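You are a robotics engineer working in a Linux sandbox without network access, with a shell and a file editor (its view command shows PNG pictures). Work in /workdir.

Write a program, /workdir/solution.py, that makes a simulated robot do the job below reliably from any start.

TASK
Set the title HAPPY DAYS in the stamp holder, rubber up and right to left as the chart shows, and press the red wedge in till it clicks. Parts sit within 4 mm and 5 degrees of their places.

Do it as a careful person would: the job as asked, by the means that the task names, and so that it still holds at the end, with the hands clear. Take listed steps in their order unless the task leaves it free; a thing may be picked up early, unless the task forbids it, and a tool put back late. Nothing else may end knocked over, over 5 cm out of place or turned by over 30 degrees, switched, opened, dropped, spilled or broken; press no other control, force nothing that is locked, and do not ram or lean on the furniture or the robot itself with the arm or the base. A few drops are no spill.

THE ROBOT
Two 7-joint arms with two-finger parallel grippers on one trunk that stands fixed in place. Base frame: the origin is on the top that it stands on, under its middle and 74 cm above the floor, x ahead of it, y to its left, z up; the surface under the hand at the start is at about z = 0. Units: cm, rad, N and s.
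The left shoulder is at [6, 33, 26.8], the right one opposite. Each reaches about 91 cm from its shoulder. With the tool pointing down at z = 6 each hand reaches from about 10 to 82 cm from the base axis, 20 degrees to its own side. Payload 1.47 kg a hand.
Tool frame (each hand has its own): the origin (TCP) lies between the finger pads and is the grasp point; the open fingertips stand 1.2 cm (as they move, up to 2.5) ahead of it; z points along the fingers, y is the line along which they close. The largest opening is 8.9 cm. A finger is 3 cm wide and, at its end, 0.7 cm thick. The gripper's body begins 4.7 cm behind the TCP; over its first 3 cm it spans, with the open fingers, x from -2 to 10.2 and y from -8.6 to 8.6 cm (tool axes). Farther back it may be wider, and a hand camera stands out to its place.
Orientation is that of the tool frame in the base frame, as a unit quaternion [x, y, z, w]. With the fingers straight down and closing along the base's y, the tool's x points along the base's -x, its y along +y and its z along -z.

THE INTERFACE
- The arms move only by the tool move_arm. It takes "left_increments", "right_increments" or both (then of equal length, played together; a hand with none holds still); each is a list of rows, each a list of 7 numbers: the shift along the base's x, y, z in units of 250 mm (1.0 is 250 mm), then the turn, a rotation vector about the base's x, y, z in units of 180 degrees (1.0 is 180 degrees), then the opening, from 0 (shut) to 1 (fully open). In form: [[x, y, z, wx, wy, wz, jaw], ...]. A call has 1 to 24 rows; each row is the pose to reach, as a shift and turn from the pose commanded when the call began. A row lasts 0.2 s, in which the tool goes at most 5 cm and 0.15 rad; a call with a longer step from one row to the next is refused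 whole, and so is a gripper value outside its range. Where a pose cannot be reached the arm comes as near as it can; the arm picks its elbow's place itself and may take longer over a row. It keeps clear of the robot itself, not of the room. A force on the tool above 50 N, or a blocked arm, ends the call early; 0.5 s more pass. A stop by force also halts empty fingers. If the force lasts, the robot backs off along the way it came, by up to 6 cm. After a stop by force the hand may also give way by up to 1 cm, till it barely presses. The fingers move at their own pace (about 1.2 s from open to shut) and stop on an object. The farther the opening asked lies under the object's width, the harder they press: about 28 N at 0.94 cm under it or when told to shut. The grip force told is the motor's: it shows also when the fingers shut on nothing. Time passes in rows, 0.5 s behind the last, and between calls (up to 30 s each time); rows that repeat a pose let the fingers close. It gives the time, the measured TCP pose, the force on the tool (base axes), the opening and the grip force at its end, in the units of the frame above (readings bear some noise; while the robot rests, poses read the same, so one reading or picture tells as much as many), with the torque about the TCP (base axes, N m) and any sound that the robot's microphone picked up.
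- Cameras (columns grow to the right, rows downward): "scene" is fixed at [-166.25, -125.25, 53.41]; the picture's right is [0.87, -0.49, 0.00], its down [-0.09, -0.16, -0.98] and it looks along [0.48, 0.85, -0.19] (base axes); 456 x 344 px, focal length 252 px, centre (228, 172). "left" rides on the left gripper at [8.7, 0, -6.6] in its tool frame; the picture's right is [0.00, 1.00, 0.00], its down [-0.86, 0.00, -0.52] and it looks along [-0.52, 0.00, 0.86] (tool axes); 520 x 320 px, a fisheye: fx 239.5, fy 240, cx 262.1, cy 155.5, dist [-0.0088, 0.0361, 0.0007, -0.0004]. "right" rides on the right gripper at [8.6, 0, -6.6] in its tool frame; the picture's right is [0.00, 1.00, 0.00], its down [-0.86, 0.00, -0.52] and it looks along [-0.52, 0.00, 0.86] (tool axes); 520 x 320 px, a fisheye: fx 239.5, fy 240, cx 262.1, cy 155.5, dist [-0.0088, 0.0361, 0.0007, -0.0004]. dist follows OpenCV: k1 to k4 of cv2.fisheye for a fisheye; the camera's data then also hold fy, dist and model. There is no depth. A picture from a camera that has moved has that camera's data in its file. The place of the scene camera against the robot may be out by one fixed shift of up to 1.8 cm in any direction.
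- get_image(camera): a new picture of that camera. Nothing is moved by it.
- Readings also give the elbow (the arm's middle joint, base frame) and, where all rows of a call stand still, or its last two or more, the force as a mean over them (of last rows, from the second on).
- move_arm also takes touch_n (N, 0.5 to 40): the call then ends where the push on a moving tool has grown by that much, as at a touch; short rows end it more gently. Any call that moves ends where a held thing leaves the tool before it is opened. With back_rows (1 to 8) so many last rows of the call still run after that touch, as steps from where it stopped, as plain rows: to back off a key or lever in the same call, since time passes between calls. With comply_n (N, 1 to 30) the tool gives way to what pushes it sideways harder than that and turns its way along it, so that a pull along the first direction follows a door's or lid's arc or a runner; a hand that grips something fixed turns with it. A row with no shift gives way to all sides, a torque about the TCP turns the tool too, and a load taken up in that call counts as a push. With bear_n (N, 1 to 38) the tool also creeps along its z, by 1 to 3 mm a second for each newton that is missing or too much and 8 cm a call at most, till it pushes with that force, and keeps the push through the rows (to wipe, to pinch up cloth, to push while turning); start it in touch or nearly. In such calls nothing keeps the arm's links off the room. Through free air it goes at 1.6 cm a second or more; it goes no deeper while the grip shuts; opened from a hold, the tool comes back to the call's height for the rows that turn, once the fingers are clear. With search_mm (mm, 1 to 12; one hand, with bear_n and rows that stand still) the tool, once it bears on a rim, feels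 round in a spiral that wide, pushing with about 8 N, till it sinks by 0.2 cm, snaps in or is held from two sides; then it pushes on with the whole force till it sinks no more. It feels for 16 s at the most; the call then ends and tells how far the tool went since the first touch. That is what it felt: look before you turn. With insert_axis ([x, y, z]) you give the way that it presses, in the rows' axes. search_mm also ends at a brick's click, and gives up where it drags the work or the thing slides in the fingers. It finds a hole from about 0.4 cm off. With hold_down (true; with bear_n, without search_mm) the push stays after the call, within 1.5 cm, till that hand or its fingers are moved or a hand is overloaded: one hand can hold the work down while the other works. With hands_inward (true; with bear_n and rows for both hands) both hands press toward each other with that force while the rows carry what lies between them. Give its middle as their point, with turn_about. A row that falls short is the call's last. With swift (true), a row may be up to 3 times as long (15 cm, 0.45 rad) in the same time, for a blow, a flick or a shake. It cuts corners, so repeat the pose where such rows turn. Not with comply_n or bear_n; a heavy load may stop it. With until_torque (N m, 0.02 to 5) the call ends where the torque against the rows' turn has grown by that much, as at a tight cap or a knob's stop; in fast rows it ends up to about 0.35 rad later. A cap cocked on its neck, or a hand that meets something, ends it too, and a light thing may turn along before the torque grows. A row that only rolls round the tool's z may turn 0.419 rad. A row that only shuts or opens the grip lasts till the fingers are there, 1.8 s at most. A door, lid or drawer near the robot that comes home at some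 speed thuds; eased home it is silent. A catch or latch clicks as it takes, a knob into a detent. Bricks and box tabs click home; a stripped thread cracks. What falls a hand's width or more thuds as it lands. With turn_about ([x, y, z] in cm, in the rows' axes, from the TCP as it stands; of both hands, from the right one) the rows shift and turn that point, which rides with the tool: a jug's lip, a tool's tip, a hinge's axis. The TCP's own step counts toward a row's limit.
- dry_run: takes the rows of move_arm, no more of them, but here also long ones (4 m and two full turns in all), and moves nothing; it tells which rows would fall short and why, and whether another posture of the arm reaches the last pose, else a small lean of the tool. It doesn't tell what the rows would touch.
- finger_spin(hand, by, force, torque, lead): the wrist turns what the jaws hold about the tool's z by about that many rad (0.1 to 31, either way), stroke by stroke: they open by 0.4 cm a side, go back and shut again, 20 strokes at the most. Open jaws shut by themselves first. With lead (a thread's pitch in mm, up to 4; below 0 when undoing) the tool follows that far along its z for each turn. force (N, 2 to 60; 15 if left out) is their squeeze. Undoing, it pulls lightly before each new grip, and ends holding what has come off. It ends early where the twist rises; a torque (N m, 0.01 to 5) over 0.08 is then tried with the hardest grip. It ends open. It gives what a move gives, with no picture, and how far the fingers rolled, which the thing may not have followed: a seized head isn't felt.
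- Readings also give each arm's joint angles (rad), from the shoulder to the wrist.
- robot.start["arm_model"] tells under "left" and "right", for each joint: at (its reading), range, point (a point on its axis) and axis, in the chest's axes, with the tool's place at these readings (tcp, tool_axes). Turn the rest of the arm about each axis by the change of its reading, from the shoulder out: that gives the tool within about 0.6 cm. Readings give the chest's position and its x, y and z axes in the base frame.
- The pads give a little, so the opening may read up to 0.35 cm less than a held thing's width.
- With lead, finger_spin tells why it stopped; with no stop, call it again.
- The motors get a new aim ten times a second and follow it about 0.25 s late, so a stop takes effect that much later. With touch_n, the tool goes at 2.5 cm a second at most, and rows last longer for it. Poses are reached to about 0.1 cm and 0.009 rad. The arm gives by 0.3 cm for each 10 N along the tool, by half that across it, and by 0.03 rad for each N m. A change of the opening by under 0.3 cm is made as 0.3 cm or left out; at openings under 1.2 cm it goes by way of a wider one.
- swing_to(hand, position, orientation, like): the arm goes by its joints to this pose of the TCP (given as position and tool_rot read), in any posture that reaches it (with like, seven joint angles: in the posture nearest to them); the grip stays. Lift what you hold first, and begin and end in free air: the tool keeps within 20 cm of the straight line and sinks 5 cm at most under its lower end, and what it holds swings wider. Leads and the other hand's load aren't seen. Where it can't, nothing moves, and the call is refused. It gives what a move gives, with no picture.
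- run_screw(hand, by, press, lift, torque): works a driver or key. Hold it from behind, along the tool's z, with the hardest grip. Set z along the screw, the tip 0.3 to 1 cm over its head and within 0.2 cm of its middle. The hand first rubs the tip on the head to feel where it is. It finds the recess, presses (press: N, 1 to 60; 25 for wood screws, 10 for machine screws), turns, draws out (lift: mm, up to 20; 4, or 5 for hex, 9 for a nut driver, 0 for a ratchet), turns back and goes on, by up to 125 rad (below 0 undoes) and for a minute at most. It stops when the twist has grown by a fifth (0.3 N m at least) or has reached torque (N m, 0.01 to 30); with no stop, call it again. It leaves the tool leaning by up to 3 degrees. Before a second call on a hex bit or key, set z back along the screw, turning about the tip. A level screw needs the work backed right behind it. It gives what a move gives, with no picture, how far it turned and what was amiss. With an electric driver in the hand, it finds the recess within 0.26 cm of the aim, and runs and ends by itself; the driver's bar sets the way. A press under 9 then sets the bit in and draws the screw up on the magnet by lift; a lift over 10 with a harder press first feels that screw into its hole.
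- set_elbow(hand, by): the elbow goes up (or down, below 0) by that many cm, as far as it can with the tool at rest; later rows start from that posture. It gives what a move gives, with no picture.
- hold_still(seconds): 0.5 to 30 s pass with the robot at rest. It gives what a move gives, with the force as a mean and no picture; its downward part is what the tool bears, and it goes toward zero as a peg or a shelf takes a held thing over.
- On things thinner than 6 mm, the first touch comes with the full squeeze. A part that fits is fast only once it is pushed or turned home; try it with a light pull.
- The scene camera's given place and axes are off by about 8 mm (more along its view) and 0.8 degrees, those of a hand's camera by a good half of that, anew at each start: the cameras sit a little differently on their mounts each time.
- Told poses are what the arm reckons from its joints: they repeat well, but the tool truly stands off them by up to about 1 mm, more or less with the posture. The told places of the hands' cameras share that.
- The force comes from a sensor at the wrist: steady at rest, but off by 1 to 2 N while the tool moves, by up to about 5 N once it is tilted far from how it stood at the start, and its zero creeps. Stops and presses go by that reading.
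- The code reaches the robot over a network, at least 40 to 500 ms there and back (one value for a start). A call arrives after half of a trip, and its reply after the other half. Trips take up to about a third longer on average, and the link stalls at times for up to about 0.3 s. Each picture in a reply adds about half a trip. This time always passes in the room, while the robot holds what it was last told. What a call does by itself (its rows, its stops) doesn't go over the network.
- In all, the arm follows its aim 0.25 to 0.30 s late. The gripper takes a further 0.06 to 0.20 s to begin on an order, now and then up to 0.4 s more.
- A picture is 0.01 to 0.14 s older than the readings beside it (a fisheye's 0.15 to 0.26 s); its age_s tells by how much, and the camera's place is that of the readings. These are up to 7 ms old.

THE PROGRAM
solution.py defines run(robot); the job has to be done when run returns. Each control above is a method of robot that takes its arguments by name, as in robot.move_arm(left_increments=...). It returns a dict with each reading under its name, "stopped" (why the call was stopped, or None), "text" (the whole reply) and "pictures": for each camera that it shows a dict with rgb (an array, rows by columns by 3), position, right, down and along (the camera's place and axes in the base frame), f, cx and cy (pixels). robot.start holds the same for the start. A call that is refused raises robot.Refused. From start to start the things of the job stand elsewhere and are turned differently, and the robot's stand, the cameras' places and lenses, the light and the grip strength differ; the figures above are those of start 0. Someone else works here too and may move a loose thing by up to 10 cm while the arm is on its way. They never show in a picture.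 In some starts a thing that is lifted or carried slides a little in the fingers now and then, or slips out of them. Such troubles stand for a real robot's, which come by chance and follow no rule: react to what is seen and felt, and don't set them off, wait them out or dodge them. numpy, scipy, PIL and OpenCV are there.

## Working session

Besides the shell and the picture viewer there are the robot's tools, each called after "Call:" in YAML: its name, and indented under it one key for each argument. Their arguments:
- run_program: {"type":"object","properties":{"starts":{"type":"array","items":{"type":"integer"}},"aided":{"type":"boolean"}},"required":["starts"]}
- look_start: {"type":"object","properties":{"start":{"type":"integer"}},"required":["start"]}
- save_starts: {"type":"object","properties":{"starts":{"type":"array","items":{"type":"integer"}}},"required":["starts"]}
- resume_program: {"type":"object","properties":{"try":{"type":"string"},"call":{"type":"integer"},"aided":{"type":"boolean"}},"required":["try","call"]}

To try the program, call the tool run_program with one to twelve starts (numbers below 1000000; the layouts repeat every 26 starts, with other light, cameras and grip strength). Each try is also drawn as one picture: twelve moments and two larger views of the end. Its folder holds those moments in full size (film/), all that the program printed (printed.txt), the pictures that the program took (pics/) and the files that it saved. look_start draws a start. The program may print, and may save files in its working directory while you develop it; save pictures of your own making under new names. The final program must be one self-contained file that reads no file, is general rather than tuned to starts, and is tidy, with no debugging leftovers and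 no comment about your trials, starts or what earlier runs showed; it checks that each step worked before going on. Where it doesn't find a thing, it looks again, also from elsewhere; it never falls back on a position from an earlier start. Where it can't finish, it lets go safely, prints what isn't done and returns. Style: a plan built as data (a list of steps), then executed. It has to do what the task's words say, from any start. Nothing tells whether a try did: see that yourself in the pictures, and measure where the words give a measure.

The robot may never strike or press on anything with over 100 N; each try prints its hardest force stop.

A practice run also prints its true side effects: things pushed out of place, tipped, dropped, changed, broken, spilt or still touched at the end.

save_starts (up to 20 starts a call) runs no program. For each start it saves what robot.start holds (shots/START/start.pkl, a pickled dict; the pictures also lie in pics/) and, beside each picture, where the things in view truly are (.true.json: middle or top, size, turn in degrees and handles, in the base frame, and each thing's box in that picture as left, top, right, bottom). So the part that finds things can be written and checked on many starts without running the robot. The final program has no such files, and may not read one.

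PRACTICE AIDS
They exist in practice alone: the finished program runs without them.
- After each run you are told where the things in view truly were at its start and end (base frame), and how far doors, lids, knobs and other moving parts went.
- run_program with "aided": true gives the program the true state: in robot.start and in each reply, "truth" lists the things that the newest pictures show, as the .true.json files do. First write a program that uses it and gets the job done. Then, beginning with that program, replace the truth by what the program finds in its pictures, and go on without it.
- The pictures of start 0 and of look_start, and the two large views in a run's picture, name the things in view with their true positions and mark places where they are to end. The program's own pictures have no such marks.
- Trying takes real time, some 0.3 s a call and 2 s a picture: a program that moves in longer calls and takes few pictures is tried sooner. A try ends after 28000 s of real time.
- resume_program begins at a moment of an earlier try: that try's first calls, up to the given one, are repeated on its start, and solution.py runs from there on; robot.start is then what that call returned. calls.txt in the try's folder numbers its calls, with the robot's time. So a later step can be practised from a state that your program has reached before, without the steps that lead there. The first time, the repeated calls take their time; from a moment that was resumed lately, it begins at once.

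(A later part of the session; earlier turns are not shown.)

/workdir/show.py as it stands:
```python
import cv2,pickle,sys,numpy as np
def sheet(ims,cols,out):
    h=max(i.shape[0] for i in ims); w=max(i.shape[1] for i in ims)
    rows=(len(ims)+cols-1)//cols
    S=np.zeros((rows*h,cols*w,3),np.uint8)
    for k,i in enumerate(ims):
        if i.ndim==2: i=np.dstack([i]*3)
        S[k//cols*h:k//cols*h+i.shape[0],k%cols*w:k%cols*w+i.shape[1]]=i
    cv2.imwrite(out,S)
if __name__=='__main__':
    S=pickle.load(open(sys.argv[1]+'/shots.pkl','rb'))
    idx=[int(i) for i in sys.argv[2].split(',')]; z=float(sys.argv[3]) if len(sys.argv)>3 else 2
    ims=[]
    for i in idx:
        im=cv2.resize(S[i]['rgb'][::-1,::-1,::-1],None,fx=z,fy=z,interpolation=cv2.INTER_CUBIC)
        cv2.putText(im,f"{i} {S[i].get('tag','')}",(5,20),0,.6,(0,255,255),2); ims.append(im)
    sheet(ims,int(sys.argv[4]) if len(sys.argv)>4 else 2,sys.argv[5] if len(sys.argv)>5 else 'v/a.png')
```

```bash
cd /workdir && cat src/e_scene.py
```

```text
# ------------------------------------------------------ finding the stamps

LEVELS = (0.0, MAT_Z)


def letter_tracks(views, within):
    """Sightings (view, letter, pose, score) of upright stamps, grouped by stamp."""
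    def gap(a, b):
        return min(np.linalg.norm(slid_to(a[0], a[2], z)[:3, 3] - slid_to(b[0], b[2], z)[:3, 3])
                   for z in np.add(LEVELS, STAMP[2] / 2))

    tracks = []
    seen = [(view, *hit) for view in views for hit in spot_letters(view, MAT_Z + STAMP[2] - 0.4)]
    for hit in sorted(seen, key=lambda hit: -hit[3]):
        same = [track for track in tracks if track[0][1] == hit[1] and gap(track[0], hit) < within]
        if not same:
            tracks.append([hit])
        elif all(hit[0] is not other[0] for other in same[0]):
            same[0].append(hit)
    return tracks


def fit_mounts(views):
    """How each camera truly sits on its hand, from stamps seen from many sides; None if too few show."""
    tracks = [track for track in letter_tracks(views, 1.7) if len(track) >= 3]
    levels = np.add(LEVELS, STAMP[2] / 2 + FACE_Z)
    places = np.array([track[0][2][:3, 3] + FACE_Z * UP for track in tracks])
    seen = []
    for view in views:
        hits = [(k, hit[2][:3, 3] + FACE_Z * UP) for k, track in enumerate(tracks) for hit in track if hit[0] is view]
        if hits:
            seen.append((view, [k for k, _ in hits], view.project(np.array([p for _, p in hits]))))
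    if any(sum(len(ks) >= 2 for view, ks, _ in seen if view.hand == hand) < 4 for hand in HANDS):
        return None

    def mounts(x):
        return {hand: pose(m[:3], rotvec(np.radians(m[3:]))) for hand, m in zip(HANDS, x[:12].reshape(2, 6))}

    def misses(x, heights, firm):
        mount, at = mounts(x), x[12:].reshape(-1, 3)
        off = [(view.project(at[ks], view.told @ mount[view.hand]) - pixels).ravel() / 0.5 for view, ks, pixels in seen]
        return np.concatenate(off + [x[:12] / 0.7, (at[:, 2] - heights) / firm])

    x = solve(lambda x: misses(x, levels[1], 1.0), np.r_[np.zeros(12), places.ravel()])
    heights = levels[np.abs(x[14::3, None] - levels).argmin(1)]
    x = solve(lambda x: misses(x, heights, 0.04), x)
    LAST['x']=x; LAST['res']=misses(x, heights, 0.04); LAST['tracks']=tracks  #DEV
    return mounts(x)


# ---------------------------------------------------- finding the fixtures

@lru_cache(maxsize=None)
def fixture_edges(name):
    if name == "board":
        return Edges(box_lines((-41.8, -16.3, -1), (41.8, 16.3, 0), top_only=True), 2.0)
    lines = [line for box in FIXTURES[name] for line in box_lines(*box, top_only=True)]
    if name == "chart":
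        frame, half = CHART_CARD
        lines += [(*apply(frame, line[:2]), UP, UP) for line in box_lines(-half, half, top_only=True)]
    return Edges(lines, 0.6)


def find_fixtures(views):
    """Poses of the board and of what stands on it, from where the green mat shows; None if one is missing."""
    plan = Plan((-5, -75), (75, 75), 0.2)
    ground = plan.at(MAT_Z)
    green, count = np.zeros((2, *ground.shape[:2]), np.float32)
    for view in views:
        seen = view.sees(ground) & (np.linalg.norm(plan.xy - view.eye[:2], axis=2) < 1.5 * view.eye[2])
        green += seen * view.sample(view.green, ground)
        count += seen
    green /= np.maximum(count, 1)
    patches = ndimage.label(cv2.morphologyEx(green, cv2.MORPH_OPEN, plan.disc(1.0)) > 0.5)[0]
    sizes = np.bincount(patches.ravel(), minlength=2)[1:]
    if sizes.max() * plan.step ** 2 < 1000:
        return None
    box = cv2.boxPoints(cv2.minAreaRect(plan.xy[patches == 1 + sizes.argmax()].astype(np.float32)))
    side = max(box[1] - box[0], box[2] - box[1], key=np.linalg.norm)
    board = pose((*box.mean(0), MAT_Z), turn("z", heading(-side * np.sign(side[1]))))

    def fitted(name, start):
        return comb(lambda p: fixture_edges(name).score(views, p), start, 0.8, 0.2, (-1.0, 0.0, 1.0))

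    found = {"board": fitted("board", board)[0]}
    local = Plan(*FIXTURES["board"][0], plan.step)
    places = apply(found["board"], local.at(0))
    covered = 1 - ndimage.map_coordinates(green, np.moveaxis((places[..., :2] - plan.low) / plan.step, -1, 0), order=1)
    for name in ("holder", "chart", "stand"):
        inner = np.round(np.ptp(np.reshape(FIXTURES[name], (-1, 3)), axis=0)[:2] / plan.step).astype(int) | 1
        sums = [ndimage.uniform_filter(covered, size, mode="constant", cval=0.7) * size.prod() for size in (inner, inner + 12)]
        contrast = sums[0] / inner.prod() - (sums[1] - sums[0]) / ((inner + 12).prod() - inner.prod())
        fits = [fitted(name, pose(places[peak], found["board"][:3, :3])) for peak in local.peaks(contrast, 0.7 * contrast.max(), 3)[:4]]
        if not fits:
            return None
        found[name] = max(fits, key=lambda fit: fit[1])[0]
    return found


# ------------------------------------------------------- finding the parts

ATTITUDES = (np.eye(3), turn("x", 90), turn("y", 90))
LINE_YAWS = np.arange(0, 180, 10)


def floors(fixtures, point):
    """The heights on which something near a point may rest."""
    def inside(name, half):
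        return float((half - np.abs(apply(inv(fixtures[name]), point)[:2])).min())

    on_board = inside("board", FIXTURES["board"][0][1][:2])
    levels = [(0.0, on_board < 1.5), (MAT_Z, on_board > -1.5), (FLOOR_Z, inside("holder", CHANNEL_HALF) > -1.2),
              (MAT_Z + 0.4, inside("stand", (2, 1.8)) > -0.5)]
    return [z for z, near in levels if near]


def resting(size, point, rot, floor):
    return pose((point[0], point[1], floor + np.abs(rot[2]) @ size / 2), rot)


def nearest_views(views, point, most):
    ball = point + corners((-1, -1, -0.7), (1, 1, 0.7))
    return sorted((view for view in views if view.sees(ball).mean() > 0.8), key=lambda view: np.linalg.norm(view.eye - point))[:most]


def stamp_score(views, letter, t):
    """A score for poses near t from a stamp's rubber and edges."""
    sights, near = RUBBER.sights(views, t), nearest_views(views, t[:3, 3], 4)
    return lambda poses: RUBBER.score(sights, letter, poses) + 0.6 * STAMP_EDGES.score(near, poses)


def lead_of(views, part):
    """How much better a stamp's letter fits as the stamp is thought to stand than after a half turn."""
    score = partial(RUBBER.score, RUBBER.sights(views, part.pose), part.name)
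    t = polish(score, part.pose, flat_moves(0.08, 3), 4)[0]
    fits = [polish(score, way, flat_moves(0.04, 2))[1] for way in (t, t @ HALF_TURN)]
    return fits[0] - fits[1]


def read_stamp(views, t):
    """The letter that best explains a block's face: (match, lead over the next letter, letter, pose)."""
    sights, readings = RUBBER.sights(views, t), []
    for way in (t, t @ HALF_TURN):
        poses = nudged(way, lattice(*[np.linspace(-0.2, 0.2, 5)] * 2, [0], [0], [0], [0]))
        readings += [(RUBBER.match(sights, letter, poses), letter, way) for letter in LETTERS]
    match, letter, way = max(readings, key=lambda reading: reading[0])
    return match, match - max(reading[0] for reading in readings if reading[1] != letter), letter, way


def upright_stamps(views, fixtures):
    found = []
    for track in letter_tracks(views, 0.9):
        view, letter, t, _ = track[0]
        starts = {floor: slid_to(view, t, floor + STAMP[2] / 2) for floor in (*LEVELS, FLOOR_Z)}
        t = best(polish(stamp_score(views, letter, start), start, flat_moves(0.06, 3), 4)
                 for floor, start in starts.items() if floor in floors(fixtures, start[:3, 3]))[0]
        if t is None or overlaps(Part(letter, t), fixture_solids(fixtures), 0.4):
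            continue
        outline = STAMP_EDGES.score(nearest_views(views, t[:3, 3] + UP, 4), t[None])[0]
        match, _, letter, t = read_stamp(views, t)
        LAST.setdefault('up', []).append((letter, t, match, outline, len(track)))  #DEV
        if match > 0.78 and outline > 0.2 and match + outline > 1.1:
            part = Part(letter, t)
            part.add_lead(lead_of(views, part))
            part.checked = part.lead > 0.015
            found.append((match + outline, part))
    return thinned(found)


def overlaps(part, solids, by=0.22):
    core = apply(part.pose, lattice(*[np.linspace(-1, 1, 6)] * 3) * (part.size / 2 - by))
    return distances(core, solids, 0.5).min() < 0


def thinned(scored, kept=()):
    """Parts by falling score, without those that would overlap a better or a kept one."""
    parts = list(kept)
    for _, part in sorted(scored, key=lambda pair: -pair[0]):
        if not overlaps(part, [other.solid for other in parts]):
            parts.append(part)
    return parts[len(kept):]


def laid_out(views, fixtures, plan, height, layer):
    """Points at a height over what they would rest on, and a layer of the pictures there as a mean over the views."""
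    on_board = (np.abs(apply(inv(fixtures["board"]), plan.at(0))[..., :2]) < FIXTURES["board"][0][1][:2]).all(2)
    in_holder = (np.abs(apply(inv(fixtures["holder"]), plan.at(0))[..., :2]) < CHANNEL_HALF + 0.4).all(2)
    points = plan.at(height + np.where(in_holder, FLOOR_Z, MAT_Z * on_board))
    total, count = 0.0, 1e-4
    for view in views:
        reach = np.linalg.norm(points - view.eye, axis=2).astype(np.float32)
        weight = (view.sees(points) & (reach < 1.8 * view.eye[2])) / reach ** 2
        total, count = total + weight * layer(view, points), count + weight
    return points, total / count


def leaning(score, t):
    """A resting pose, or a tilted one near it where that scores clearly better; with its score."""
    free, value = polish(score, t, free_moves(0.08, 4), 10)
    tilted = (t[2, :3] @ free[2, :3]) < np.cos(np.radians(6))
    return best([(t, score(t[None])[0]), (free, tilted * value / 1.15)])


def tumbled(score, point):
    """Fits (pose, score) of any attitude near a point, by ever finer scattering about the best so far."""
    random = np.random.default_rng(0)
    kept = [pose(point, rot) for rot in Rotation.from_quat(random.normal(size=(200, 4))).as_matrix()]
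    for spread, keep in ((1.0, 100), (0.5, 40), (0.3, 15), (0.2, 4)):
        swarms = np.array([nudged(t, spread * random.normal(size=(100, 6)) @ free_moves(0.4, 14)) for t in kept])
        values = np.array([score(swarm) for swarm in swarms])
        kept = [swarms[k, values[k].argmax()] for k in np.argsort(-values.max(1))[:keep]]
    return [polish(score, way, free_moves(0.08, 4), 10) for t in kept for way in (t, t @ END_FOR_END)]


def warmth(view, points):
    return view.sample(view.warm, points)


def block_score(views, poses):
    """How much each pose looks like a stamp's block: edges where it has them, and no mat or metal inside."""
    inside = carry(poses, corners(-0.3 * STAMP, 0.3 * STAMP))
    wooden = np.mean([warmth(view, inside) for view in views], axis=(0, 2))
    return STAMP_EDGES.score(views, poses) * np.minimum(1, 1.15 * wooden)


def stands_out(score, t):
    """What a score loses when the pose slides along the level axis of its own that costs least."""
    slides = [sign * 0.7 * t[:3, axis] for axis in np.argsort(np.abs(t[2, :3]))[:2] for sign in (1, -1)]
    return score(t[None])[0] - score(np.array([shifted(t, by) for by in slides])).reshape(2, 2).mean(1).max()


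def blotchiness(views, t):
    """How much the brightness varies over the plainer half of a block's upper face."""
    top = np.abs(t[2, :3]).argmax()
    face = lattice(*[[np.sign(t[2, k]) / 2] if k == top else np.linspace(-0.34, 0.34, 7) for k in range(3)]) * STAMP
    halves = [face] if top == 2 else [face[sign * face[:, 2] > 0.2] for sign in (1, -1)]
    return min(np.median([np.log(view.sample(view.red, apply(t, half)) + 8).std() for view in views]) for half in halves)


def end_pinkness(views, t):
    """How much redder, against yellow, a block's rubber end is than its wood."""
    end = apply(t, lattice((-0.5, 0, 0.5), (-0.8, -0.4, 0, 0.4, 0.8), [FACE_Z]))
    top = t[2, :3] * (np.abs(t[2, :3]) @ STAMP / 2)
    wood = apply(t, top + lattice([0], [0], (-0.9, -0.6, -0.3, 0.0, 0.3, 0.6, 0.9)))
    total, count = 0.0, 15.0
    for view, weight, _ in RUBBER.sights(views, t):
        hue = [np.median(np.log(view.sample(view.smooth, at) + 3) @ (1, -2, 1)) for at in (end, wood)]
        total, count = total + weight * np.clip((hue[0] - hue[1] - 0.06) / 0.12, -1, 1), count + weight
    return total / count


def fallen_stamp(views, t):
    """A block as a part: its rubber end by colour and print, its letter where that can be read."""
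    ends = (t, t @ END_FOR_END)
    on_end = abs(t[2, 2]) > 0.85
    pink = [end[2, 2] if on_end else end_pinkness(views, end) for end in ends]
    t = ends[np.argmax(pink)]
    match, lead, letter, way = read_stamp(views, t)
    LAST.setdefault('read',[]).append((np.round(pink,2).tolist(),letter,round(match,2),round(lead,2)))  #DEV
    if match > 0.85 and lead > 0.025:
        return Part(letter, polish(stamp_score(views, letter, way), way, free_moves(0.08, 3), 10)[0] if on_end else way)
    return Part("?", t @ END_FOR_END if on_end else t, np.ptp(pink) > 0.6)


def line_strengths(view, points):
    """How strongly a view shows a line through each point of a plan, for each of LINE_YAWS."""
    image = np.log(view.sample(view.smooth, points) + 8)
    gx, gy = (cv2.Scharr(image, -1, *order) / 32 for order in ((0, 1), (1, 0)))
    even, odd = (gy * gy - gx * gx).sum(2), -2 * (gx * gy).sum(2)
    twice = np.radians(2 * LINE_YAWS, dtype=np.float32)[:, None, None]
    strength = np.sqrt(np.maximum(even * np.cos(twice) + odd * np.sin(twice) - 0.7 * np.hypot(even, odd), 0))
    return strength / (strength + 0.06)


def block_guesses(views, fixtures, plan):
    """Poses at which the outline of a block's upper face shows, with wood inside: (strength, pose)."""
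    span = np.arange(-2.4, 2.41, plan.step)
    for rot in ATTITUDES:
        size = np.abs(rot) @ STAMP
        points, lines = laid_out(views, fixtures, plan, size[2], line_strengths)
        wooden = laid_out(views, fixtures, plan, size[2], warmth)[1]
        outlines = np.ones_like(lines)
        for (k, yaw), axis in itertools.product(enumerate(LINE_YAWS), (0, 1)):
            off = np.abs(lattice(span, span) @ turn("z", yaw)[:2, :2]) - size[:2] / 2
            sides = ((off[:, axis] < -0.1) * np.maximum(plan.step - np.abs(off[:, 1 - axis]), 0)).reshape(len(span), -1)
            outlines[k] *= cv2.filter2D(lines[(k + axis * len(lines) // 2) % len(lines)], -1, sides / sides.sum())
        strength = np.sqrt(outlines.max(0).clip(0)) * cv2.blur(wooden, plan.disc(1.5).shape) ** 2
        for peak in plan.peaks(strength, 0.2, 0.7):
            yaw = LINE_YAWS[outlines[:, peak[0], peak[1]].argmax()]
            yield strength[peak], pose(points[peak] - size[2] / 2 * UP, turn("z", yaw) @ rot)


def lumps(views, fixtures, known, plan, colour, radius):
    """The middles of unexplained spaces about the holder that show a colour in every view, the largest first."""
    axes = np.arange(-14, 14, 0.2), np.arange(-5.5, 5.5, 0.2), np.arange(0, 8, 0.2)
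    points = apply(fixtures["holder"], lattice(*axes))
    free = distances(points, fixture_solids(fixtures) + [part.solid for part in known], 0.1) > 0
    points = points.reshape(*map(len, axes), 3)
    seen = np.array([view.sees(points) for view in views])
    votes = (seen & [colour(view, points) > 0.5 for view in views]).sum(0)
    filled = np.pad((votes >= np.maximum(2, 0.85 * seen.sum(0))) & free.reshape(votes.shape), 1)
    depth = ndimage.gaussian_filter(ndimage.distance_transform_edt(filled, 0.2), 1)[1:-1, 1:-1, 1:-1]
    peaks = (depth == ndimage.maximum_filter(depth, 11)) & (depth > radius)
    return list(filter(plan.covers, points[peaks][np.argsort(-depth[peaks])]))


def fallen_stamps(views, fixtures, known, plan):
    """Blocks of a stamp's size besides the known parts: flat anywhere on a plan, or askew on the holder."""
    solids, found = fixture_solids(fixtures) + [part.solid for part in known], []
    flat = [t for _, t in sorted(block_guesses(views, fixtures, plan), key=lambda guess: -guess[0])
            if not overlaps(Part("?", t), solids, 0.4)][:30]
    askew = [pose(point) for point in lumps(views, fixtures, known, plan, warmth, 0.65)[:6]]
    for number, t in enumerate(flat + askew):
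        near = nearest_views(views, t[:3, 3], 4)
        if len(near) < 2:
            continue
        score = partial(block_score, near)
        t, value = comb(score, t, 0.3, 0.15, (-6.0, 0.0, 6.0)) if number < len(flat) else best(tumbled(score, t[:3, 3]))
        LAST.setdefault('fall',[]).append((t,value,stands_out(score, t),blotchiness(near,t),number>=len(flat),number))  #DEV
        margin = stands_out(score, t)
        if value > 0.3 and margin > 0.1:
            part = fallen_stamp(views, leaning(score, t)[0])
            if margin > 0.04 + 2 * blotchiness(near, t) or part.upright:
                found.append((value if number < len(flat) else value / 1.15, part))
    return thinned([(value, part) for value, part in found if not overlaps(part, solids)])


def redness(view, points):
    return view.sample(view.crimson, points)


def wedge_score(views):
    return lambda poses: WEDGE_EDGES.red_outline(views, poses) + WEDGE_EDGES.score(views, poses)


def wedge_top_score(view, poses):
    top = carry(poses, lattice((-0.3, 0.3), (-0.8, 0, 0.8), [WEDGE[2] / 2]))
    return WEDGE_TOP.score([view], poses) * redness(view, top).mean(1)


def find_wedge(views, fixtures, plan):
    """The wedge in a list, or an empty list."""
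    points, hints = laid_out(views, fixtures, plan, 1.2, lambda view, at: cv2.blur(redness(view, at), plan.disc(1.0).shape))
    hints[(np.abs(apply(inv(fixtures["holder"]), points)[..., :2] - (-10.6, 0)) < (1.1, 2.6)).all(2)] = 0
    rots, fits = [way for rot in ATTITUDES for way in (rot, rot @ END_FOR_END[:3, :3])], []
    for peak in plan.peaks(hints, 0.4, 2.0)[:3]:
        near = nearest_views(views, points[peak], 4)
        if len(near) >= 2:
            score = wedge_score(near)
            for rot, floor in itertools.product(rots, floors(fixtures, points[peak])):
                start = resting(WEDGE, points[peak], rot, floor)
                fits.append(leaning(score, comb(score, start, 1.0, 0.25, np.arange(0, 180, 12), 3)[0]))
    for point in lumps(views, fixtures, [], plan, redness, 0.35)[:2]:
        near = nearest_views(views, point, 4)
        if len(near) >= 2:
            fits += [(t, value / 1.15) for t, value in tumbled(wedge_score(near), point)]
            LAST['askew']=(point,fits[-8:])  #DEV
    fits = [fit for fit in fits if not overlaps(Part("wedge", fit[0]), fixture_solids(fixtures))]
    t, value = best(fits)
    LAST['wedge']=[round(float(f[1]),2) for f in fits]  #DEV
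    if value < 0.7:
        return []
    rival = max([fit[1] for fit in fits if fit[0][:3, 2] @ t[:3, 2] < 0.7], default=0)
    return [Part("wedge", t, value - rival > 0.03)]


def confirmed(view, part):
    """The pose of a resting part if one view shows it about where it is thought to be, else None."""
    lettered = part.upright and part.name in OUTLINES
    if lettered:
        sights = RUBBER.sights([view], part.pose)
        score, least = partial(RUBBER.score, sights, part.name), 0.78
    elif part.name == "wedge":
        score, least = (partial(wedge_top_score, view), 0.3) if part.upright else (wedge_score([view]), 0.7)
    else:
        score, least = partial(block_score, [view]), 0.25
    t, value = comb(score, part.pose, 0.45, 0.15, (-6.0, 0.0, 6.0))
    log("confirm", part.name, round(value, 2), quiet=True)  #DEV
    if value < least or lettered and read_stamp([view], t)[2] != part.name:
        return None
    return t


def held_pose(view, part):
    """Where a part sits between the fingers, given that it can only have sunk and swivelled there."""
    t = part.pose
    if part.name == "wedge":
        score = wedge_score([view])
    else:
        sights = RUBBER.sights([view], t, masked=False)

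        def score(poses):
            return RUBBER.score(sights, part.name, poses) + 0.7 * STAMP_EDGES.score([view], poses)

    across = view.tool[:3, 1]
    twists = np.array([(*-UP, 0, 0, 0), (*across, 0, 0, 0), (0, 0, 0, *np.radians(across))])
    poses = nudged(t, lattice(np.arange(-0.6, 1.3, 0.08), (-0.1, 0, 0.1), np.arange(-30, 31, 5)) @ twists)
    near, far = (polish(score, start, twists * [[0.06], [0.04], [2]]) for start in (t, poses[score(poses).argmax()]))
    t, value = far if far[1] > near[1] + 0.1 else near
    return shifted(t, across * (across @ (part.at - t[:3, 3]))), value
```

```bash
cd /workdir && cat t50.py && cat t27.py && cat src/f_plan.py
```

```text
from dev import *
V,F=rload('022_start72'); c=np.array([43.2,1.4,2.8]); ims=[]; L=box_lines(-STAMP/2,STAMP/2)
for a,b in ((37,40),(40,50),(50,62),(62,65),(87,90)):
    W=V[a:b]; LAST.clear(); P=fallen_stamps(W,F,row_at(W[0]),Plan(c-5,c+5,.2))
    q=[q for q in LAST.get('fall',[]) if apart(q[0][:3,3],c)<1]
    print(a,[(p.name,p.at) for p in P],[(x[0][:3,3],np.round(x[1:4],2)) for x in q])
    near=nearest_views(W,c,4); sc=partial(block_score,near); t,v=best(tumbled(sc,c)); print('   ',len(near),t[:3,3],t[2,:3],round(v,2),round(stands_out(sc,t),2),round(blotchiness(near,t),2),overlaps(Part('?',t),fixture_solids(F)))
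    if b-a==3: ims+=[draw(v,[(t,L,(0,255,255))],3,(c,300,220)) for v in W]
cv2.imwrite('o.png',np.vstack([np.hstack(ims[k:k+3]) for k in (0,3,6)]))
from dev import *
from multiprocessing import Pool
def job(run):
    S,F=view_sets(run); out=[]
    for V in S:
        T=truth(V); ov=V[0].tag=='overview'
        if ov: area=Plan((2,-64),(60,64),.2); c=None
        else:
            v=V[0]; d=v.camera[:3,2]; c=v.eye+d*(2-v.eye[2])/d[2]; area=Plan(c-7,c+7,.2)
        row=row_at(V[0]); known=thinned([(0,p) for p in find_wedge(V,F,area)+upright_stamps(V,F)],row)+row
        LAST.clear(); found=fallen_stamps(V,F,known,area)
        ly=[t for t in T if short(t['name']) in OUTLINES and t['tilt']>30 and (ov or apart(t['centre'],c)<5)]
        for t in ly:
            f=[q for q in LAST.get('fall',[]) if np.linalg.norm(q[0][:3,3]-t['centre'])<.4]
            ok=[p for p in found if np.linalg.norm(p.at-t['centre'])<.4]
            out.append(('T',run[4:],V[-1].k,len(V),short(t['name']),*(np.round(f[0][1:6],2).tolist() if f else ['-']),ok[0].name+str(int(ok[0].sure))+('R' if ok[0].pose[0,2]<0 else 'F') if ok else 'MISS'))
        for q in LAST.get('fall',[]):
            if q[1]>.2 and q[2]>.07 and not any(np.linalg.norm(q[0][:3,3]-t['centre'])<1.6 for t in T if short(t['name']) in OUTLINES) and thinned([(0,Part('?',q[0]))],known):
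                out.append(('F',run[4:],V[-1].k,len(V),apply(inv(F['board']),q[0][:3,3]).round(1).tolist(),*np.round(q[1:6],2).tolist(),'KEPT' if any(np.linalg.norm(p.at-q[0][:3,3])<.5 for p in found) else ''))
    return out
if __name__=='__main__':
    runs=[d[5:] for a in sys.argv[1:] for d in sorted(glob.glob(f'runs/{a}*'))]
    with Pool(2) as P: R=sum(P.map(job,runs),[])
    print(' | '.join(' '.join(map(str,r[1:])) for r in R if r[0]=='T').replace('start','s'))
    Fa=sorted([r for r in R if r[0]=='F'],key=lambda r:-r[5]-r[6]); print(len(Fa),'false',sum(r[-1]=='KEPT' for r in Fa),'kept')
    print(' | '.join(' '.join(map(str,r[1:])) for r in Fa[:14]).replace('start','s'))


# ---------------------------------------------------------------- planning

BASE_RADIUS, MAST_RADIUS = 7.8, 7.0
HOVER = 4.0
PARKED = {"left": 155, "right": -155}


def skin(low, high, step):
    points = lattice(*[np.linspace(a, b, int(np.ceil((b - a) / step)) + 1) for a, b in zip(low, high)])
    return points[(np.isclose(points, low) | np.isclose(points, high)).any(1)]


@lru_cache(maxsize=None)
def hand_points(opening):
    """Points on the hand and wrist in the tool frame, and the room that each of them needs."""
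    wide = min(opening / 2 + 5.6, 8.6)
    groups = [(skin(*box, step), need) for box, (step, need)
              in zip(finger_boxes(opening), 2 * [(0.38, 0.12), (0.5, 0.15), (1.0, 0.3), (1.3, 0.4)])]
    groups += [(skin(*box, 1.3), 0.6) for box in (((-1.2, -wide, -11), (1.2, wide, -5.5)),
                                                  ((6.0, -2.5, -9), (10.2, 2.5, -4.7)),
                                                  ((3.0, -2.5, -14), (10.0, 2.5, -9)))]
    ring = np.array([turn("z", angle)[:, 0] for angle in range(0, 360, 20)])
    groups += [(ring * (4.2 if back < 15 else 5.0) - back * UP, 0.6) for back in np.arange(7.7, 32, 2.0)]
    return np.vstack([points for points, _ in groups]), np.concatenate([np.full(len(p), need) for p, need in groups])


@dataclass
class Move:
    """One hand takes a part at pick and sets it down so that it has the pose goal."""

    hand: str
    part: Part
    pick: np.ndarray
    width: float
    opening: float
    goal: np.ndarray = None

    @property
    def place(self):
        return self.goal @ inv(self.part.pose) @ self.pick


def slot_pose(holder, index):
    """Where the part with this number belongs, counted from the holder's right end."""
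    if index < len(TITLE):
        return holder @ pose((CHANNEL_HALF[0] - STAMP[0] * (index + 0.5), 0, FLOOR_Z - MAT_Z + STAMP[2] / 2))
    return holder @ pose((WEDGE[0] / 2 - CHANNEL_HALF[0], 0, FLOOR_Z - MAT_Z + WEDGE[2] / 2))


def entry_pose(holder, index):
    """Where it is lowered: a stamp clear of its neighbour, the wedge in the middle of the gap that is left."""
    return slot_pose(holder, index) @ pose((-0.6 if index < len(TITLE) else 0.15, 0, 0))


def in_place(t, slot):
    return apart(t[:3, 3], slot[:3, 3]) < 0.35 and t[:3, 0] @ slot[:3, 0] > np.cos(np.radians(5))


def row_grasps(part):
    """Grips from above that leave the face toward the neighbour in the row free: (cost, pick, width, opening)."""
    width, depth = part.size[1], 1.35 if part.name == "wedge" else 1.45
    tcp = (part.size[0] / 2 - 0.2 - PAD_HALF, 0, part.size[2] / 2 - depth + tip_ahead(width))
    return [(cost, part.pose @ pose(tcp, tool_rot(yaw)), width, width + spare)
            for yaw in (0, 180) for cost, spare in ((0.0, 1.2), (0.8, 0.7))]


def any_grasps(part, pitches=(0, 12, -12, -22, -28, 25, 40, 55, 66), offsets=(0, 0.5, -0.5, 1, -1, 1.5, -1.5),
               shorts=(0, 0.45, 0.8)):
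    """Grips across either level axis of a part, at many leans, offsets and depths: (cost, pick, width, opening)."""
    *level, vertical = np.argsort(np.abs(part.pose[2, :3]))
    down = -part.pose[:3, vertical] * np.sign(part.pose[2, vertical])
    top = part.at - down * part.size[vertical] / 2
    for axis, sign in itertools.product(level, (1, -1)):
        across, width = sign * part.pose[:3, axis], part.size[axis]
        square = np.array([np.cross(across, down), across, down]).T
        face = apply(part.pose, lattice(*[[0] if k == axis else np.arange(0.05, size, 0.1) - size / 2
                                          for k, size in enumerate(part.size)]))
        for pitch, offset, short in itertools.product(pitches, offsets, shorts):
            rot = square @ turn("y", pitch)
            depth = min(1.5, part.size[vertical] - 0.25 - PAD_HALF * abs(np.sin(np.radians(pitch)))) - short
            pick = pose(top + square @ (offset, 0, depth) - tip_ahead(width) * rot[:, 2], rot)
            on_pad = apply(inv(pick), face)
            area = 0.01 * ((np.abs(on_pad[:, 0]) < PAD_HALF) & (on_pad[:, 2] < tip_ahead(width))).sum()
            if area > 0.8:
                cost = abs(pitch) / 60 + abs(offset) / 5 + max(0.0, 2.6 - area) + 3 * abs(across[2])
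                yield from ((cost + extra, pick, width, width + spare) for extra, spare in ((0.0, 1.2), (0.8, 0.7)))


def view_pose(target, distance, yaw, pitch):
    """The tool pose from which its camera looks straight at a point."""
    rot = tool_rot(yaw, pitch)
    return pose(np.asarray(target) - rot @ (distance * CAMERA_ALONG + CAMERA_AT), rot)


class Bench:
    """What is known of the bench, and which poses of the hands are safe on it."""

    def __init__(self, arms):
        self.arms, self.fixtures = arms, None
        self.parts, self.row = [], []
        self.barred, self.vacated = [], []  # poses that a hand couldn't take, and poses that parts were moved away from
        self.columns = [(arm.shoulder[:2], BASE_RADIUS) for arm in arms.values()] + [(np.zeros(2), MAST_RADIUS)]

    def merge(self, seen):
        """Take newly seen parts in, in place of known ones that they contradict."""
        for part in seen:
            there = [old for old in self.parts if overlaps(part, [old.solid]) or part.name == old.name == "wedge"]
            if not any(old.checked and old.name == part.name and np.linalg.norm(old.at - part.at) < 0.4 for old in there):
                self.parts = [old for old in self.parts if old not in there] + [part]

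    def solids(self, *without):
        """Everything to keep off; before the first look, a slab as high as anything on the bench."""
        if self.fixtures is None:
            return [solid(np.eye(4), (0, -99, -9), (99, 99, 14.5))]
        around = [solid(np.eye(4), (-99, -99, -9), (99, 99, 0)), solid(self.fixtures["board"], (-99, 25.5, -9), (99, 99, 99))]
        loose = [part.solid for part in self.parts + self.row if part not in without]
        return around + fixture_solids(self.fixtures) + loose

    def room(self, tool, opening, solids, load=(), off_robot=0.0):
        """The spare room in cm around a hand, and around points of a load given in its frame."""
        points, need = hand_points(round(float(opening), 1))
        points, need = apply(tool, np.vstack([points, *load])), np.r_[need, np.zeros(len(load))]
        off_columns = min(np.hypot(*(points[:, :2] - at).T).min() - radius for at, radius in self.columns)
        return min((distances(points, solids) - need).min(), off_columns - off_robot)

    def posture(self, hand, tool):
        """Joint angles for a tool pose that keep the forearm's end off the robot and the bench, or None."""
        for q in self.arms[hand].postures(tool):
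            wrist = self.arms[hand].forward(q)[1][5]
            if wrist[2] > 8.5 and all(apart(wrist, at) > radius + 4.5 or wrist[2] > 42 for at, radius in self.columns):
                return q
        return None

    def strain(self, hand, tool):
        """A cost for working cramped or stretched."""
        reach = apart(tool[:3, 3] - 24 * tool[:3, 2], self.arms[hand].shoulder)
        return max(0.0, (22 - reach) / 10, (reach - 63) / 10)

    def workable(self, hand, tool):
        if any(hand == other and alike(tool, t, 2.0, 0.08) for other, t in self.barred):
            return False
        return all(self.posture(hand, t) is not None for t in (tool, shifted(tool, HOVER * UP)))

    def fits(self, tool, opening, solids, off_robot=0.0):
        return all(self.room(shifted(tool, up * UP), opening, solids, off_robot=off_robot) > 0 for up in (0, HOVER))

    def plan(self, part, grasps, goals, active):
        """The safest move that takes a part by one of the grasps to one of the goals, or None."""
        if not goals:
            return None
        solids, options = self.solids(part), []
        for cost, pick, width, opening in grasps:
            place = Move(None, part, pick, width, opening, goals[0]).place
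            points, need = hand_points(round(float(opening), 1))
            if place[2, 2] < -0.25 and (apply(place, points)[:, 2] - need).min() > MAT_Z + 0.1:
                room = self.room(pick, opening, solids)
                options += [(cost + 4 * max(0.0, 0.35 - room) + self.strain(hand, pick) + 0.3 * (hand != active),
                             Move(hand, part, pick, width, opening)) for hand in HANDS if room > 0]
        for _, move in sorted(options, key=lambda option: option[0]):
            if self.fits(move.pick, move.opening, solids) and self.workable(move.hand, move.pick) and self.aim(move, goals):
                return move
        return None

    def aim(self, move, goals):
        """Give a move the first of the goals at which its hand has room, well off the robot if it can be."""
        solids = self.solids(move.part)
        for off_robot, move.goal in itertools.product((8.0, 0.0), goals):
            if self.fits(move.place, move.opening, solids, off_robot) and self.workable(move.hand, move.place):
                return True
        return False

    def spots(self, part, rot):
        """Poses for a part at free places on the mat, the nearest first."""
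        board = self.fixtures["board"]
        places = apply(board, lattice(np.arange(-38, 39, 2), np.arange(-12.5, 8, 2), [0.6]))
        others = [box for box in self.solids(part) if box[0][2, 3] > MAT_Z]
        free = (distances(places, others, 9.0) > 4.4) & (distances(places, fixture_solids(self.fixtures)[:1], 9.0) > 8.5)
        places = [place for place in places[free] if all(apart(place, at) > 25 for at, _ in self.columns)]
        chosen = []
        for place in sorted(places, key=lambda place: apart(place, part.at)):
            if all(apart(place, other) > np.clip(0.35 * apart(place, chosen[0]), 3.5, 9) for other in chosen):
                chosen.append(place)
        poses = [resting(part.size, place, turn("z", yaw) @ rot, MAT_Z)
                 for place in chosen for yaw in sorted(range(-135, 181, 45), key=abs)]
        solids = self.solids(part)
        return [t for t in poses if not any(alike(t, old, 3.0, 0.4) for old in (part.pose, *self.vacated))
                and self.handy(Part(part.name, t), solids)]

    def handy(self, part, solids):
        """Whether a part could be gripped with ease for the row or, if it lies, for standing it up."""
        grasps = row_grasps(part) if part.upright else any_grasps(part, (-22,), (0,), (0,))
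        return any(pick[:2, 2] @ part.pose[:2, 2] < 0.1 and self.room(pick, opening, solids) > 0.1
                   and any(self.strain(hand, pick) == 0 and self.workable(hand, pick) for hand in HANDS)
                   for _, pick, width, opening in grasps if width < part.size[2] and opening > width + 1)

    def to_row(self, part, active):
        """The move that puts a part next in the row, if it can be taken for that as it stands."""
        if not (part.upright and part.sure):
            return None
        return self.plan(part, row_grasps(part), [entry_pose(self.fixtures["holder"], len(self.row))], active)

    def to_spot(self, part, active):
        """The move to a free place that leaves a part upright, or else as near to it as can be."""
        grasps = list(any_grasps(part))
        sides = sorted([*np.eye(3), *-np.eye(3)], key=lambda side: -part.pose[2, :3] @ side)[:5]
        if part.sure and not part.upright:
            sides = sorted((side for side in sides if side[2] >= 0), key=lambda side: -side[2])
        else:
            sides = sides[:1]
        moves = (self.plan(part, grasps, self.spots(part, tipped_up(part.pose[:3, :3], side)), active) for side in sides)
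        return next(filter(None, moves), None)

    def in_the_way(self):
        """Loose parts in the holder's channel, or so near it that the fingers would meet them."""
        lane = solid(self.fixtures["holder"], (-12, -2.8, 1.2), (12, 2.8, 9))
        return [part for part in self.parts if distances(apply(part.pose, skin(-part.size / 2, part.size / 2, 0.6)), [lane]).min() < 0]

    def in_the_open(self, hand, q):
        """A posture like q, but with the hand upright on a ring about the shoulder where it can swing and turn."""
        arm = self.arms[hand]
        now = arm.forward(q)[0][:3, 3]
        ring = [arm.shoulder + turn("z", angle) @ (35, 0, 0) for angle in range(-165, 166, 5)]
        at = min((at for at in ring if apart(at, (0, 0)) > 24), key=lambda at: apart(at, now))
        tool = pose((*at[:2], max(now[2], 21)), tool_rot(heading(arm.shoulder - at)))
        return np.r_[next(arm.postures(tool), q)[:6], np.clip(q[6], -ROLL_LIMIT, ROLL_LIMIT)]

    def viewpoint(self, target, distance, yaw, active):
        """A hand and a tool pose for looking at a point, toward yaw as nearly as can be; or None."""
        solids = self.solids()
        hands = sorted(HANDS, key=lambda hand: hand != active)
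        choices = itertools.product(hands, (0, 20, -20, 40, -40, 65, -65, 90, -90), (-14, -4, 8, 20))
        for hand, off, pitch in sorted(choices, key=lambda c: 50 * (c[0] != active) + abs(c[1]) + 1.5 * c[2]):
            tool = view_pose(target, distance, yaw + off, pitch)
            if self.room(tool, OPEN, solids, off_robot=3.0) > 1.0 and self.workable(hand, tool):
                return hand, tool
        return None
```

```bash
cd /workdir && cat src/g_rig.py && cat dev.py
```

```text
# --------------------------------------------------------------- the robot

LONGEST_SWING = (1.2, 1.0, 1.2, 1.2, 1.5, 1.5, 7.0)


class Setback(Exception):
    """Something didn't go as planned; the step is taken up again."""


class Unfinished(Exception):
    """A step can't be done."""


def raised(t, height):
    return shifted(t, max(0.0, height - t[2, 3]) * UP)


class Rig:
    """The robot's controls; one hand works while the other is parked."""

    def __init__(self, robot):
        self.robot, self.reading, self.sounds = robot, robot.start, []
        chest = pose(robot.start["chest position"], np.array(robot.start["chest axes"]).T)
        self.arms = {hand: Arm(robot.start["arm_model"][hand], chest) for hand in HANDS}
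        self.bench = Bench(self.arms)
        self.jaw = {hand: min(1.0, self.width(hand) / OPEN) for hand in HANDS}
        self.mounts, self.active, self.load = {}, None, None

    def tool(self, hand=None):
        hand = hand or self.active
        return pose(self.reading[f"{hand}_position"], Rotation.from_quat(self.reading[f"{hand}_tool_rot"]).as_matrix())

    def width(self, hand=None):
        return self.reading[f"{hand or self.active}_width"]

    def take(self, reply):
        self.reading = {**self.reading, **reply}
        self.sounds += [str(reply["heard"])] if reply.get("heard") else []
        trace(self, reply)  #DEV
        return reply["stopped"]

    def rows(self, target, step):
        here = self.tool()
        shift, spin = target[:3, 3] - here[:3, 3], angle_of(target[:3, :3] @ here[:3, :3].T)
        count = int(np.clip(np.ceil(max(np.linalg.norm(shift) / step, np.linalg.norm(spin) / 0.12)), 1, 23))
        return [[float(v) for v in (*(shift * k / count / 25), *(spin * k / count / np.pi), self.jaw[self.active])]
                for k in [*range(1, count + 1), count]]

    def glide(self, target, step=2.5, **guards):
        """Go straight to a pose by steps of so many cm; gives why the move was stopped, if it was."""
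        return self.take(self.robot.move_arm(**{f"{self.active}_increments": self.rows(target, step)}, **guards))

    def rise(self, cm):
        return self.glide(shifted(self.tool(), cm * UP), 1.5)

    def force(self, down=0.0):
        """The force on the tool at rest, after going down by so many cm."""
        rows = 3 * [[0, 0, -down / 25, 0, 0, 0, self.jaw[self.active]]]
        self.take(self.robot.move_arm(**{f"{self.active}_increments": rows}))
        return np.array(self.reading[f"{self.active}_contact_force"])

    def in_reach(self, target):
        reply = self.robot.dry_run(**{f"{self.active}_increments": self.rows(target, 5.0)})
        if "fall short" in reply["text"]: log("dry", reply["text"][:400])  #DEV
        return "fall short" not in reply["text"]

    def set_jaws(self, opening):
        self.jaw[self.active] = min(1.0, opening / OPEN)
        self.take(self.robot.move_arm(**{f"{self.active}_increments": [[0, 0, 0, 0, 0, 0, self.jaw[self.active]]]}))

    def look(self):
        reply = self.robot.get_image(camera=self.active)
        view = View(reply["pictures"][self.active], self.active, self.tool(), self.width(), self.mounts.get(self.active))
        keep(self, view, reply)  #DEV
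        if self.bench.fixtures:
            view.screens = fixture_solids(self.bench.fixtures)[:1]
        return view

    def use(self, hand):
        """Make a hand the working one, with the other swung away from the bench."""
        if hand != self.active:
            idle = self.active = OTHER[hand]
            away = turn("z", PARKED[idle]) @ (54, 0, 0)
            self.travel(pose(self.arms[idle].shoulder + away, tool_rot(PARKED[idle] + 180)))
            self.active = hand

    def travel(self, target):
        """Swing to a pose by the lowest way that is clear of everything known."""
        for height, roundabout in itertools.product((0, 13, 17, 21, 26, 32), (False, True)):
            way = self.way_to(target, height, roundabout)
            if way is None:
                continue
            try:
                stopped = self.tool()[2, 3] < height - 0.2 and self.glide(raised(self.tool(), height))
                for t, q in way:
                    stopped = stopped or self.take(self.robot.swing_to(
                        hand=self.active, position=t[:3, 3].tolist(), like=q.tolist(),
                        orientation=Rotation.from_matrix(t[:3, :3]).as_quat().tolist()))
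            except self.robot.Refused:
                log("refused", height, roundabout, sys.exc_info()[1], t[:3, 3], round(heading(t[:3, 1]) - 90), q, self.robot.dry_run(**{f"{self.active}_increments": self.rows(t, 5.0)})["text"][:300])  #DEV
                continue
            if not stopped and np.linalg.norm(self.tool()[:3, 3] - target[:3, 3]) > 0.3:
                stopped = self.glide(target)
            if self.load and self.width() < 0.8:
                raise Setback("it slipped out of the fingers")
            if not stopped and np.linalg.norm(self.tool()[:3, 3] - target[:3, 3]) < 0.5:
                return
            if "near the robot" not in (stopped or ""):
                break
        self.bench.barred.append((self.active, target))
        raise Setback("no clear way for the arm")

    def way_to(self, target, height, roundabout):
        """Stops (pose, joint angles) of a clear way at a height, straight or through the open; or None."""
        hand, arm, bench = self.active, self.arms[self.active], self.bench
        start, end = raised(self.tool(), height), raised(target, height)
        postures = [arm.solve(start, self.reading[f"{hand}_joint angles"]), bench.posture(hand, end)]
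        if any(q is None for q in postures):
            return None
        if roundabout:
            postures[1:1] = [bench.in_the_open(hand, q) for q in postures]
        load = () if self.load is None else apply(self.load.pose, skin(-self.load.size / 2, self.load.size / 2, 0.9))
        room = partial(bench.room, opening=self.width(), solids=bench.solids(), load=load)
        least, way = min(0.9, room(start) - 0.15, room(end) - 0.15), []
        for a, b in zip(postures, postures[1:]):
            if any(room(arm.forward(q)[0]) < least for q in np.linspace(a, b, 40)):
                return None
            legs = int(np.ceil(np.abs((b - a) / LONGEST_SWING).max() + 1e-6))
            way += list(np.linspace(a, b, legs + 1)[1:])
        return [(arm.forward(q)[0], q) for q in way[:-1]] + [(end, way[-1])]
import pickle,glob,time,json,sys,os
LAST={}
def log(*a,quiet=False):
    if not quiet: print(*a)
for f in ['a_geo','b_kin','c_shapes','c_glyphs','d_view','e_scene','f_plan','g_rig','h_job']:
    if os.path.exists(f'/workdir/src/{f}.py'): exec(compile(open(f'/workdir/src/{f}.py').read(),f'src/{f}.py','exec'))
from show import sheet
np.set_printoptions(precision=2,suppress=True,linewidth=200)
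def load(run,tags=None):
    S=pickle.load(open(f'runs/{run}'+'/shots.pkl','rb')); V=[]
    for p in S:
        if tags and not p['tag'].startswith(tags): continue
        v=View(p,p['hand'],p['tcp'] if isinstance(p['tcp'],np.ndarray) else pose(*p['tcp']),p['width']); v.tag=p['tag']; v.truth=p.get('truth') or []; v.p=p; V.append(v)
    return V
def short(n): return {'star stamp':'*','red wedge':'wedge'}.get(n) or (n.split()[1].upper() if n.startswith('letter') else n)
def rect(v,T,w,h,s):
    u,y=np.meshgrid((np.arange(int(w*s))+.5)/s-w/2,h/2-(np.arange(int(h*s))+.5)/s)
    uv=v.project(apply(T,np.stack([u,y,0*u],-1)))
    return cv2.remap(v.rgb,uv,None,cv2.INTER_CUBIC)
def u8(a): return np.clip(a,0,255).astype(np.uint8)[...,::-1].copy()
def truth(V):
    T={}
    for v in V:
        for t in v.truth: T[(t['name'],tuple(t['centre']))]=t
    return list(T.values())
def calib(run,fresh=False):
    V=load(run); f=f'cache/{run}.pkl'
    if os.path.exists(f) and not fresh: M=pickle.load(open(f,'rb'))
    else:
        M=fit_mounts([v for v in V if v.tag=='ov']); pickle.dump(M,open(f,'wb'))
    for v in V: v.remount(M[v.hand])
    return V,M
RUNS=['013_start%d'%k for k in (2,4,5,6,7,9,10,13,15,16,22,25)]
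def gridded(a,w,h,s,every=1):
    a=u8(a)
    for k in range(-int(w/2),int(w/2)+1,every):
        x=int((k+w/2)*s); cv2.line(a,(x,0),(x,8),(0,255,255),1); cv2.putText(a,str(k),(x-6,20),0,.35,(0,255,255),1)
    for k in range(-int(h/2),int(h/2)+1,every):
        y=int((h/2-k)*s); cv2.line(a,(0,y),(8,y),(0,255,255),1); cv2.putText(a,str(k),(10,y+4),0,.35,(0,255,255),1)
    return a
def draw(v,items,z=2,box=None,gain=1):
    """items: (pose, lines or points, colour); picture turned upright"""
    im=cv2.resize(u8(v.rgb*gain),None,fx=z,fy=z,interpolation=cv2.INTER_CUBIC)
    for T,lines,col in items:
        if isinstance(lines,np.ndarray) and lines.ndim==2:
            for p in (v.project(apply(T,lines))+.5)*z-.5: cv2.circle(im,(int(round(p[0])),int(round(p[1]))),1,col,-1)
        else:
            for l in lines:
                p=(v.project(apply(T,np.linspace(l[0],l[1],12)))+.5)*z-.5
                cv2.polylines(im,[np.round(p*16).astype(np.int32)],False,col,1,cv2.LINE_AA,4)
    if box is not None:
        c=(v.project(np.array([box[0]],float))[0]+.5)*z
        im=cv2.getRectSubPix(im,(box[1],box[2]),(float(round(c[0])),float(round(c[1]))))
    return im[::-1,::-1].copy()
def scene(r):
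    V,M=calib(r); f=f'cache/{r}_fix.pkl'
    if not os.path.exists(f): pickle.dump(find_fixtures([v for v in V if v.tag=='ov']),open(f,'wb'))
    F=pickle.load(open(f,'rb'))
    for v in V: v.screens=[(F['chart']@CHART_CARD[0],CHART_CARD[1])]
    return V,F
def near_truth(T,p,name=None):
    c=[t for t in T if (short(t['name']) in OUTLINES or t['name']=='red wedge') and name in (None,short(t['name']))]
    t=min(c,key=lambda t:np.linalg.norm(p-t['centre'])) if c else None
    return t if t and np.linalg.norm(p-t['centre'])<1.2 else None
wrap=lambda a,m=360:(a+m/2)%m-m/2
ALL=RUNS+['010_start70','009_start44','006_start0']
def arms():
    st=pickle.load(open('shots/0/start.pkl','rb'))
    return {h:Arm(st['arm_model'][h],pose(st['chest position'],np.array(st['chest axes']).T)) for h in HANDS}
def layout(k,end=1):
    import tab
    return bench_of(tab.things(k),end)
def bench_of(T,end=1):
    b=Bench(arms()); off={'green project board':(0,0),'stamp holder':(-6.5,0),'stamp chart':(11.5,0),'wedge stand':(3,26.5)}
    c=[np.array(t['centre'][:2])-off[t['name']] for t in T if t['name'] in off][0]
    b.fixtures={n.split()[-1]:pose((*(c+o),1.4),turn('z',-90)) for n,o in off.items()}
    for t in T:
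        n=short(t['name'])
        if n in OUTLINES or n=='wedge':
            R=turn('z',t['yaw']); z=np.mean(t['foot_top_z'])
            if t['tilt']>45:
                h=t['foot_top_z'][1]-t['foot_top_z'][0]
                R=R@(turn('x',90) if h>2.1 else turn('y',90))
                if R[0,2]*end>0: R=turn('z',180)@R
            b.parts.append(Part(n,pose((*t['centre'][:2],z),R)))
    return b
class Shots:
    """lazy list of the views of a run (new-style run.pkl)"""
    def __init__(s,run): s.D=pickle.load(open(f'runs/{run}/run.pkl','rb')); s.S=s.D['shots']
    def __len__(s): return len(s.S)
    def __getitem__(s,k):
        if isinstance(k,slice): return [s[i] for i in range(len(s))[k]]
        p=dict(s.S[k]); p['rgb']=cv2.imdecode(p['png'],cv2.IMREAD_COLOR)
        v=View(p,p['hand'],p['tcp'],p['width'],s.D['mounts'].get(p['hand'])); v.tag=p['tag']; v.truth=p.get('truth') or []; v.p=p; v.k=k
        if s.D['fixtures']: v.screens=fixture_solids(s.D['fixtures'])[:1]
        return v
def rload(run):
    V=Shots(run); return V,V.D['fixtures']
def parts_at(v): return [Part(*q[:4]) for q in v.p['parts']]
def row_at(v): return [Part(*q) for q in v.p['row']]
def view_sets(run):
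    """groups of consecutive views that were read together, from the log (generator)"""
    import re
    V,F=rload(run); out=[]
    for l in open(f'runs/{run}/log.txt'):
        m=re.match(r'\[\d+s #(\d+)\] (bench|noted)',l)
        if m:
            k=j=int(m[1])
            while j>0 and V.S[j-1]['tag']==V.S[k]['tag'] and (not out or j-1>out[-1][1]): j-=1
            out.append((j,k))
    return (V[j:k+1] for j,k in out),F
```

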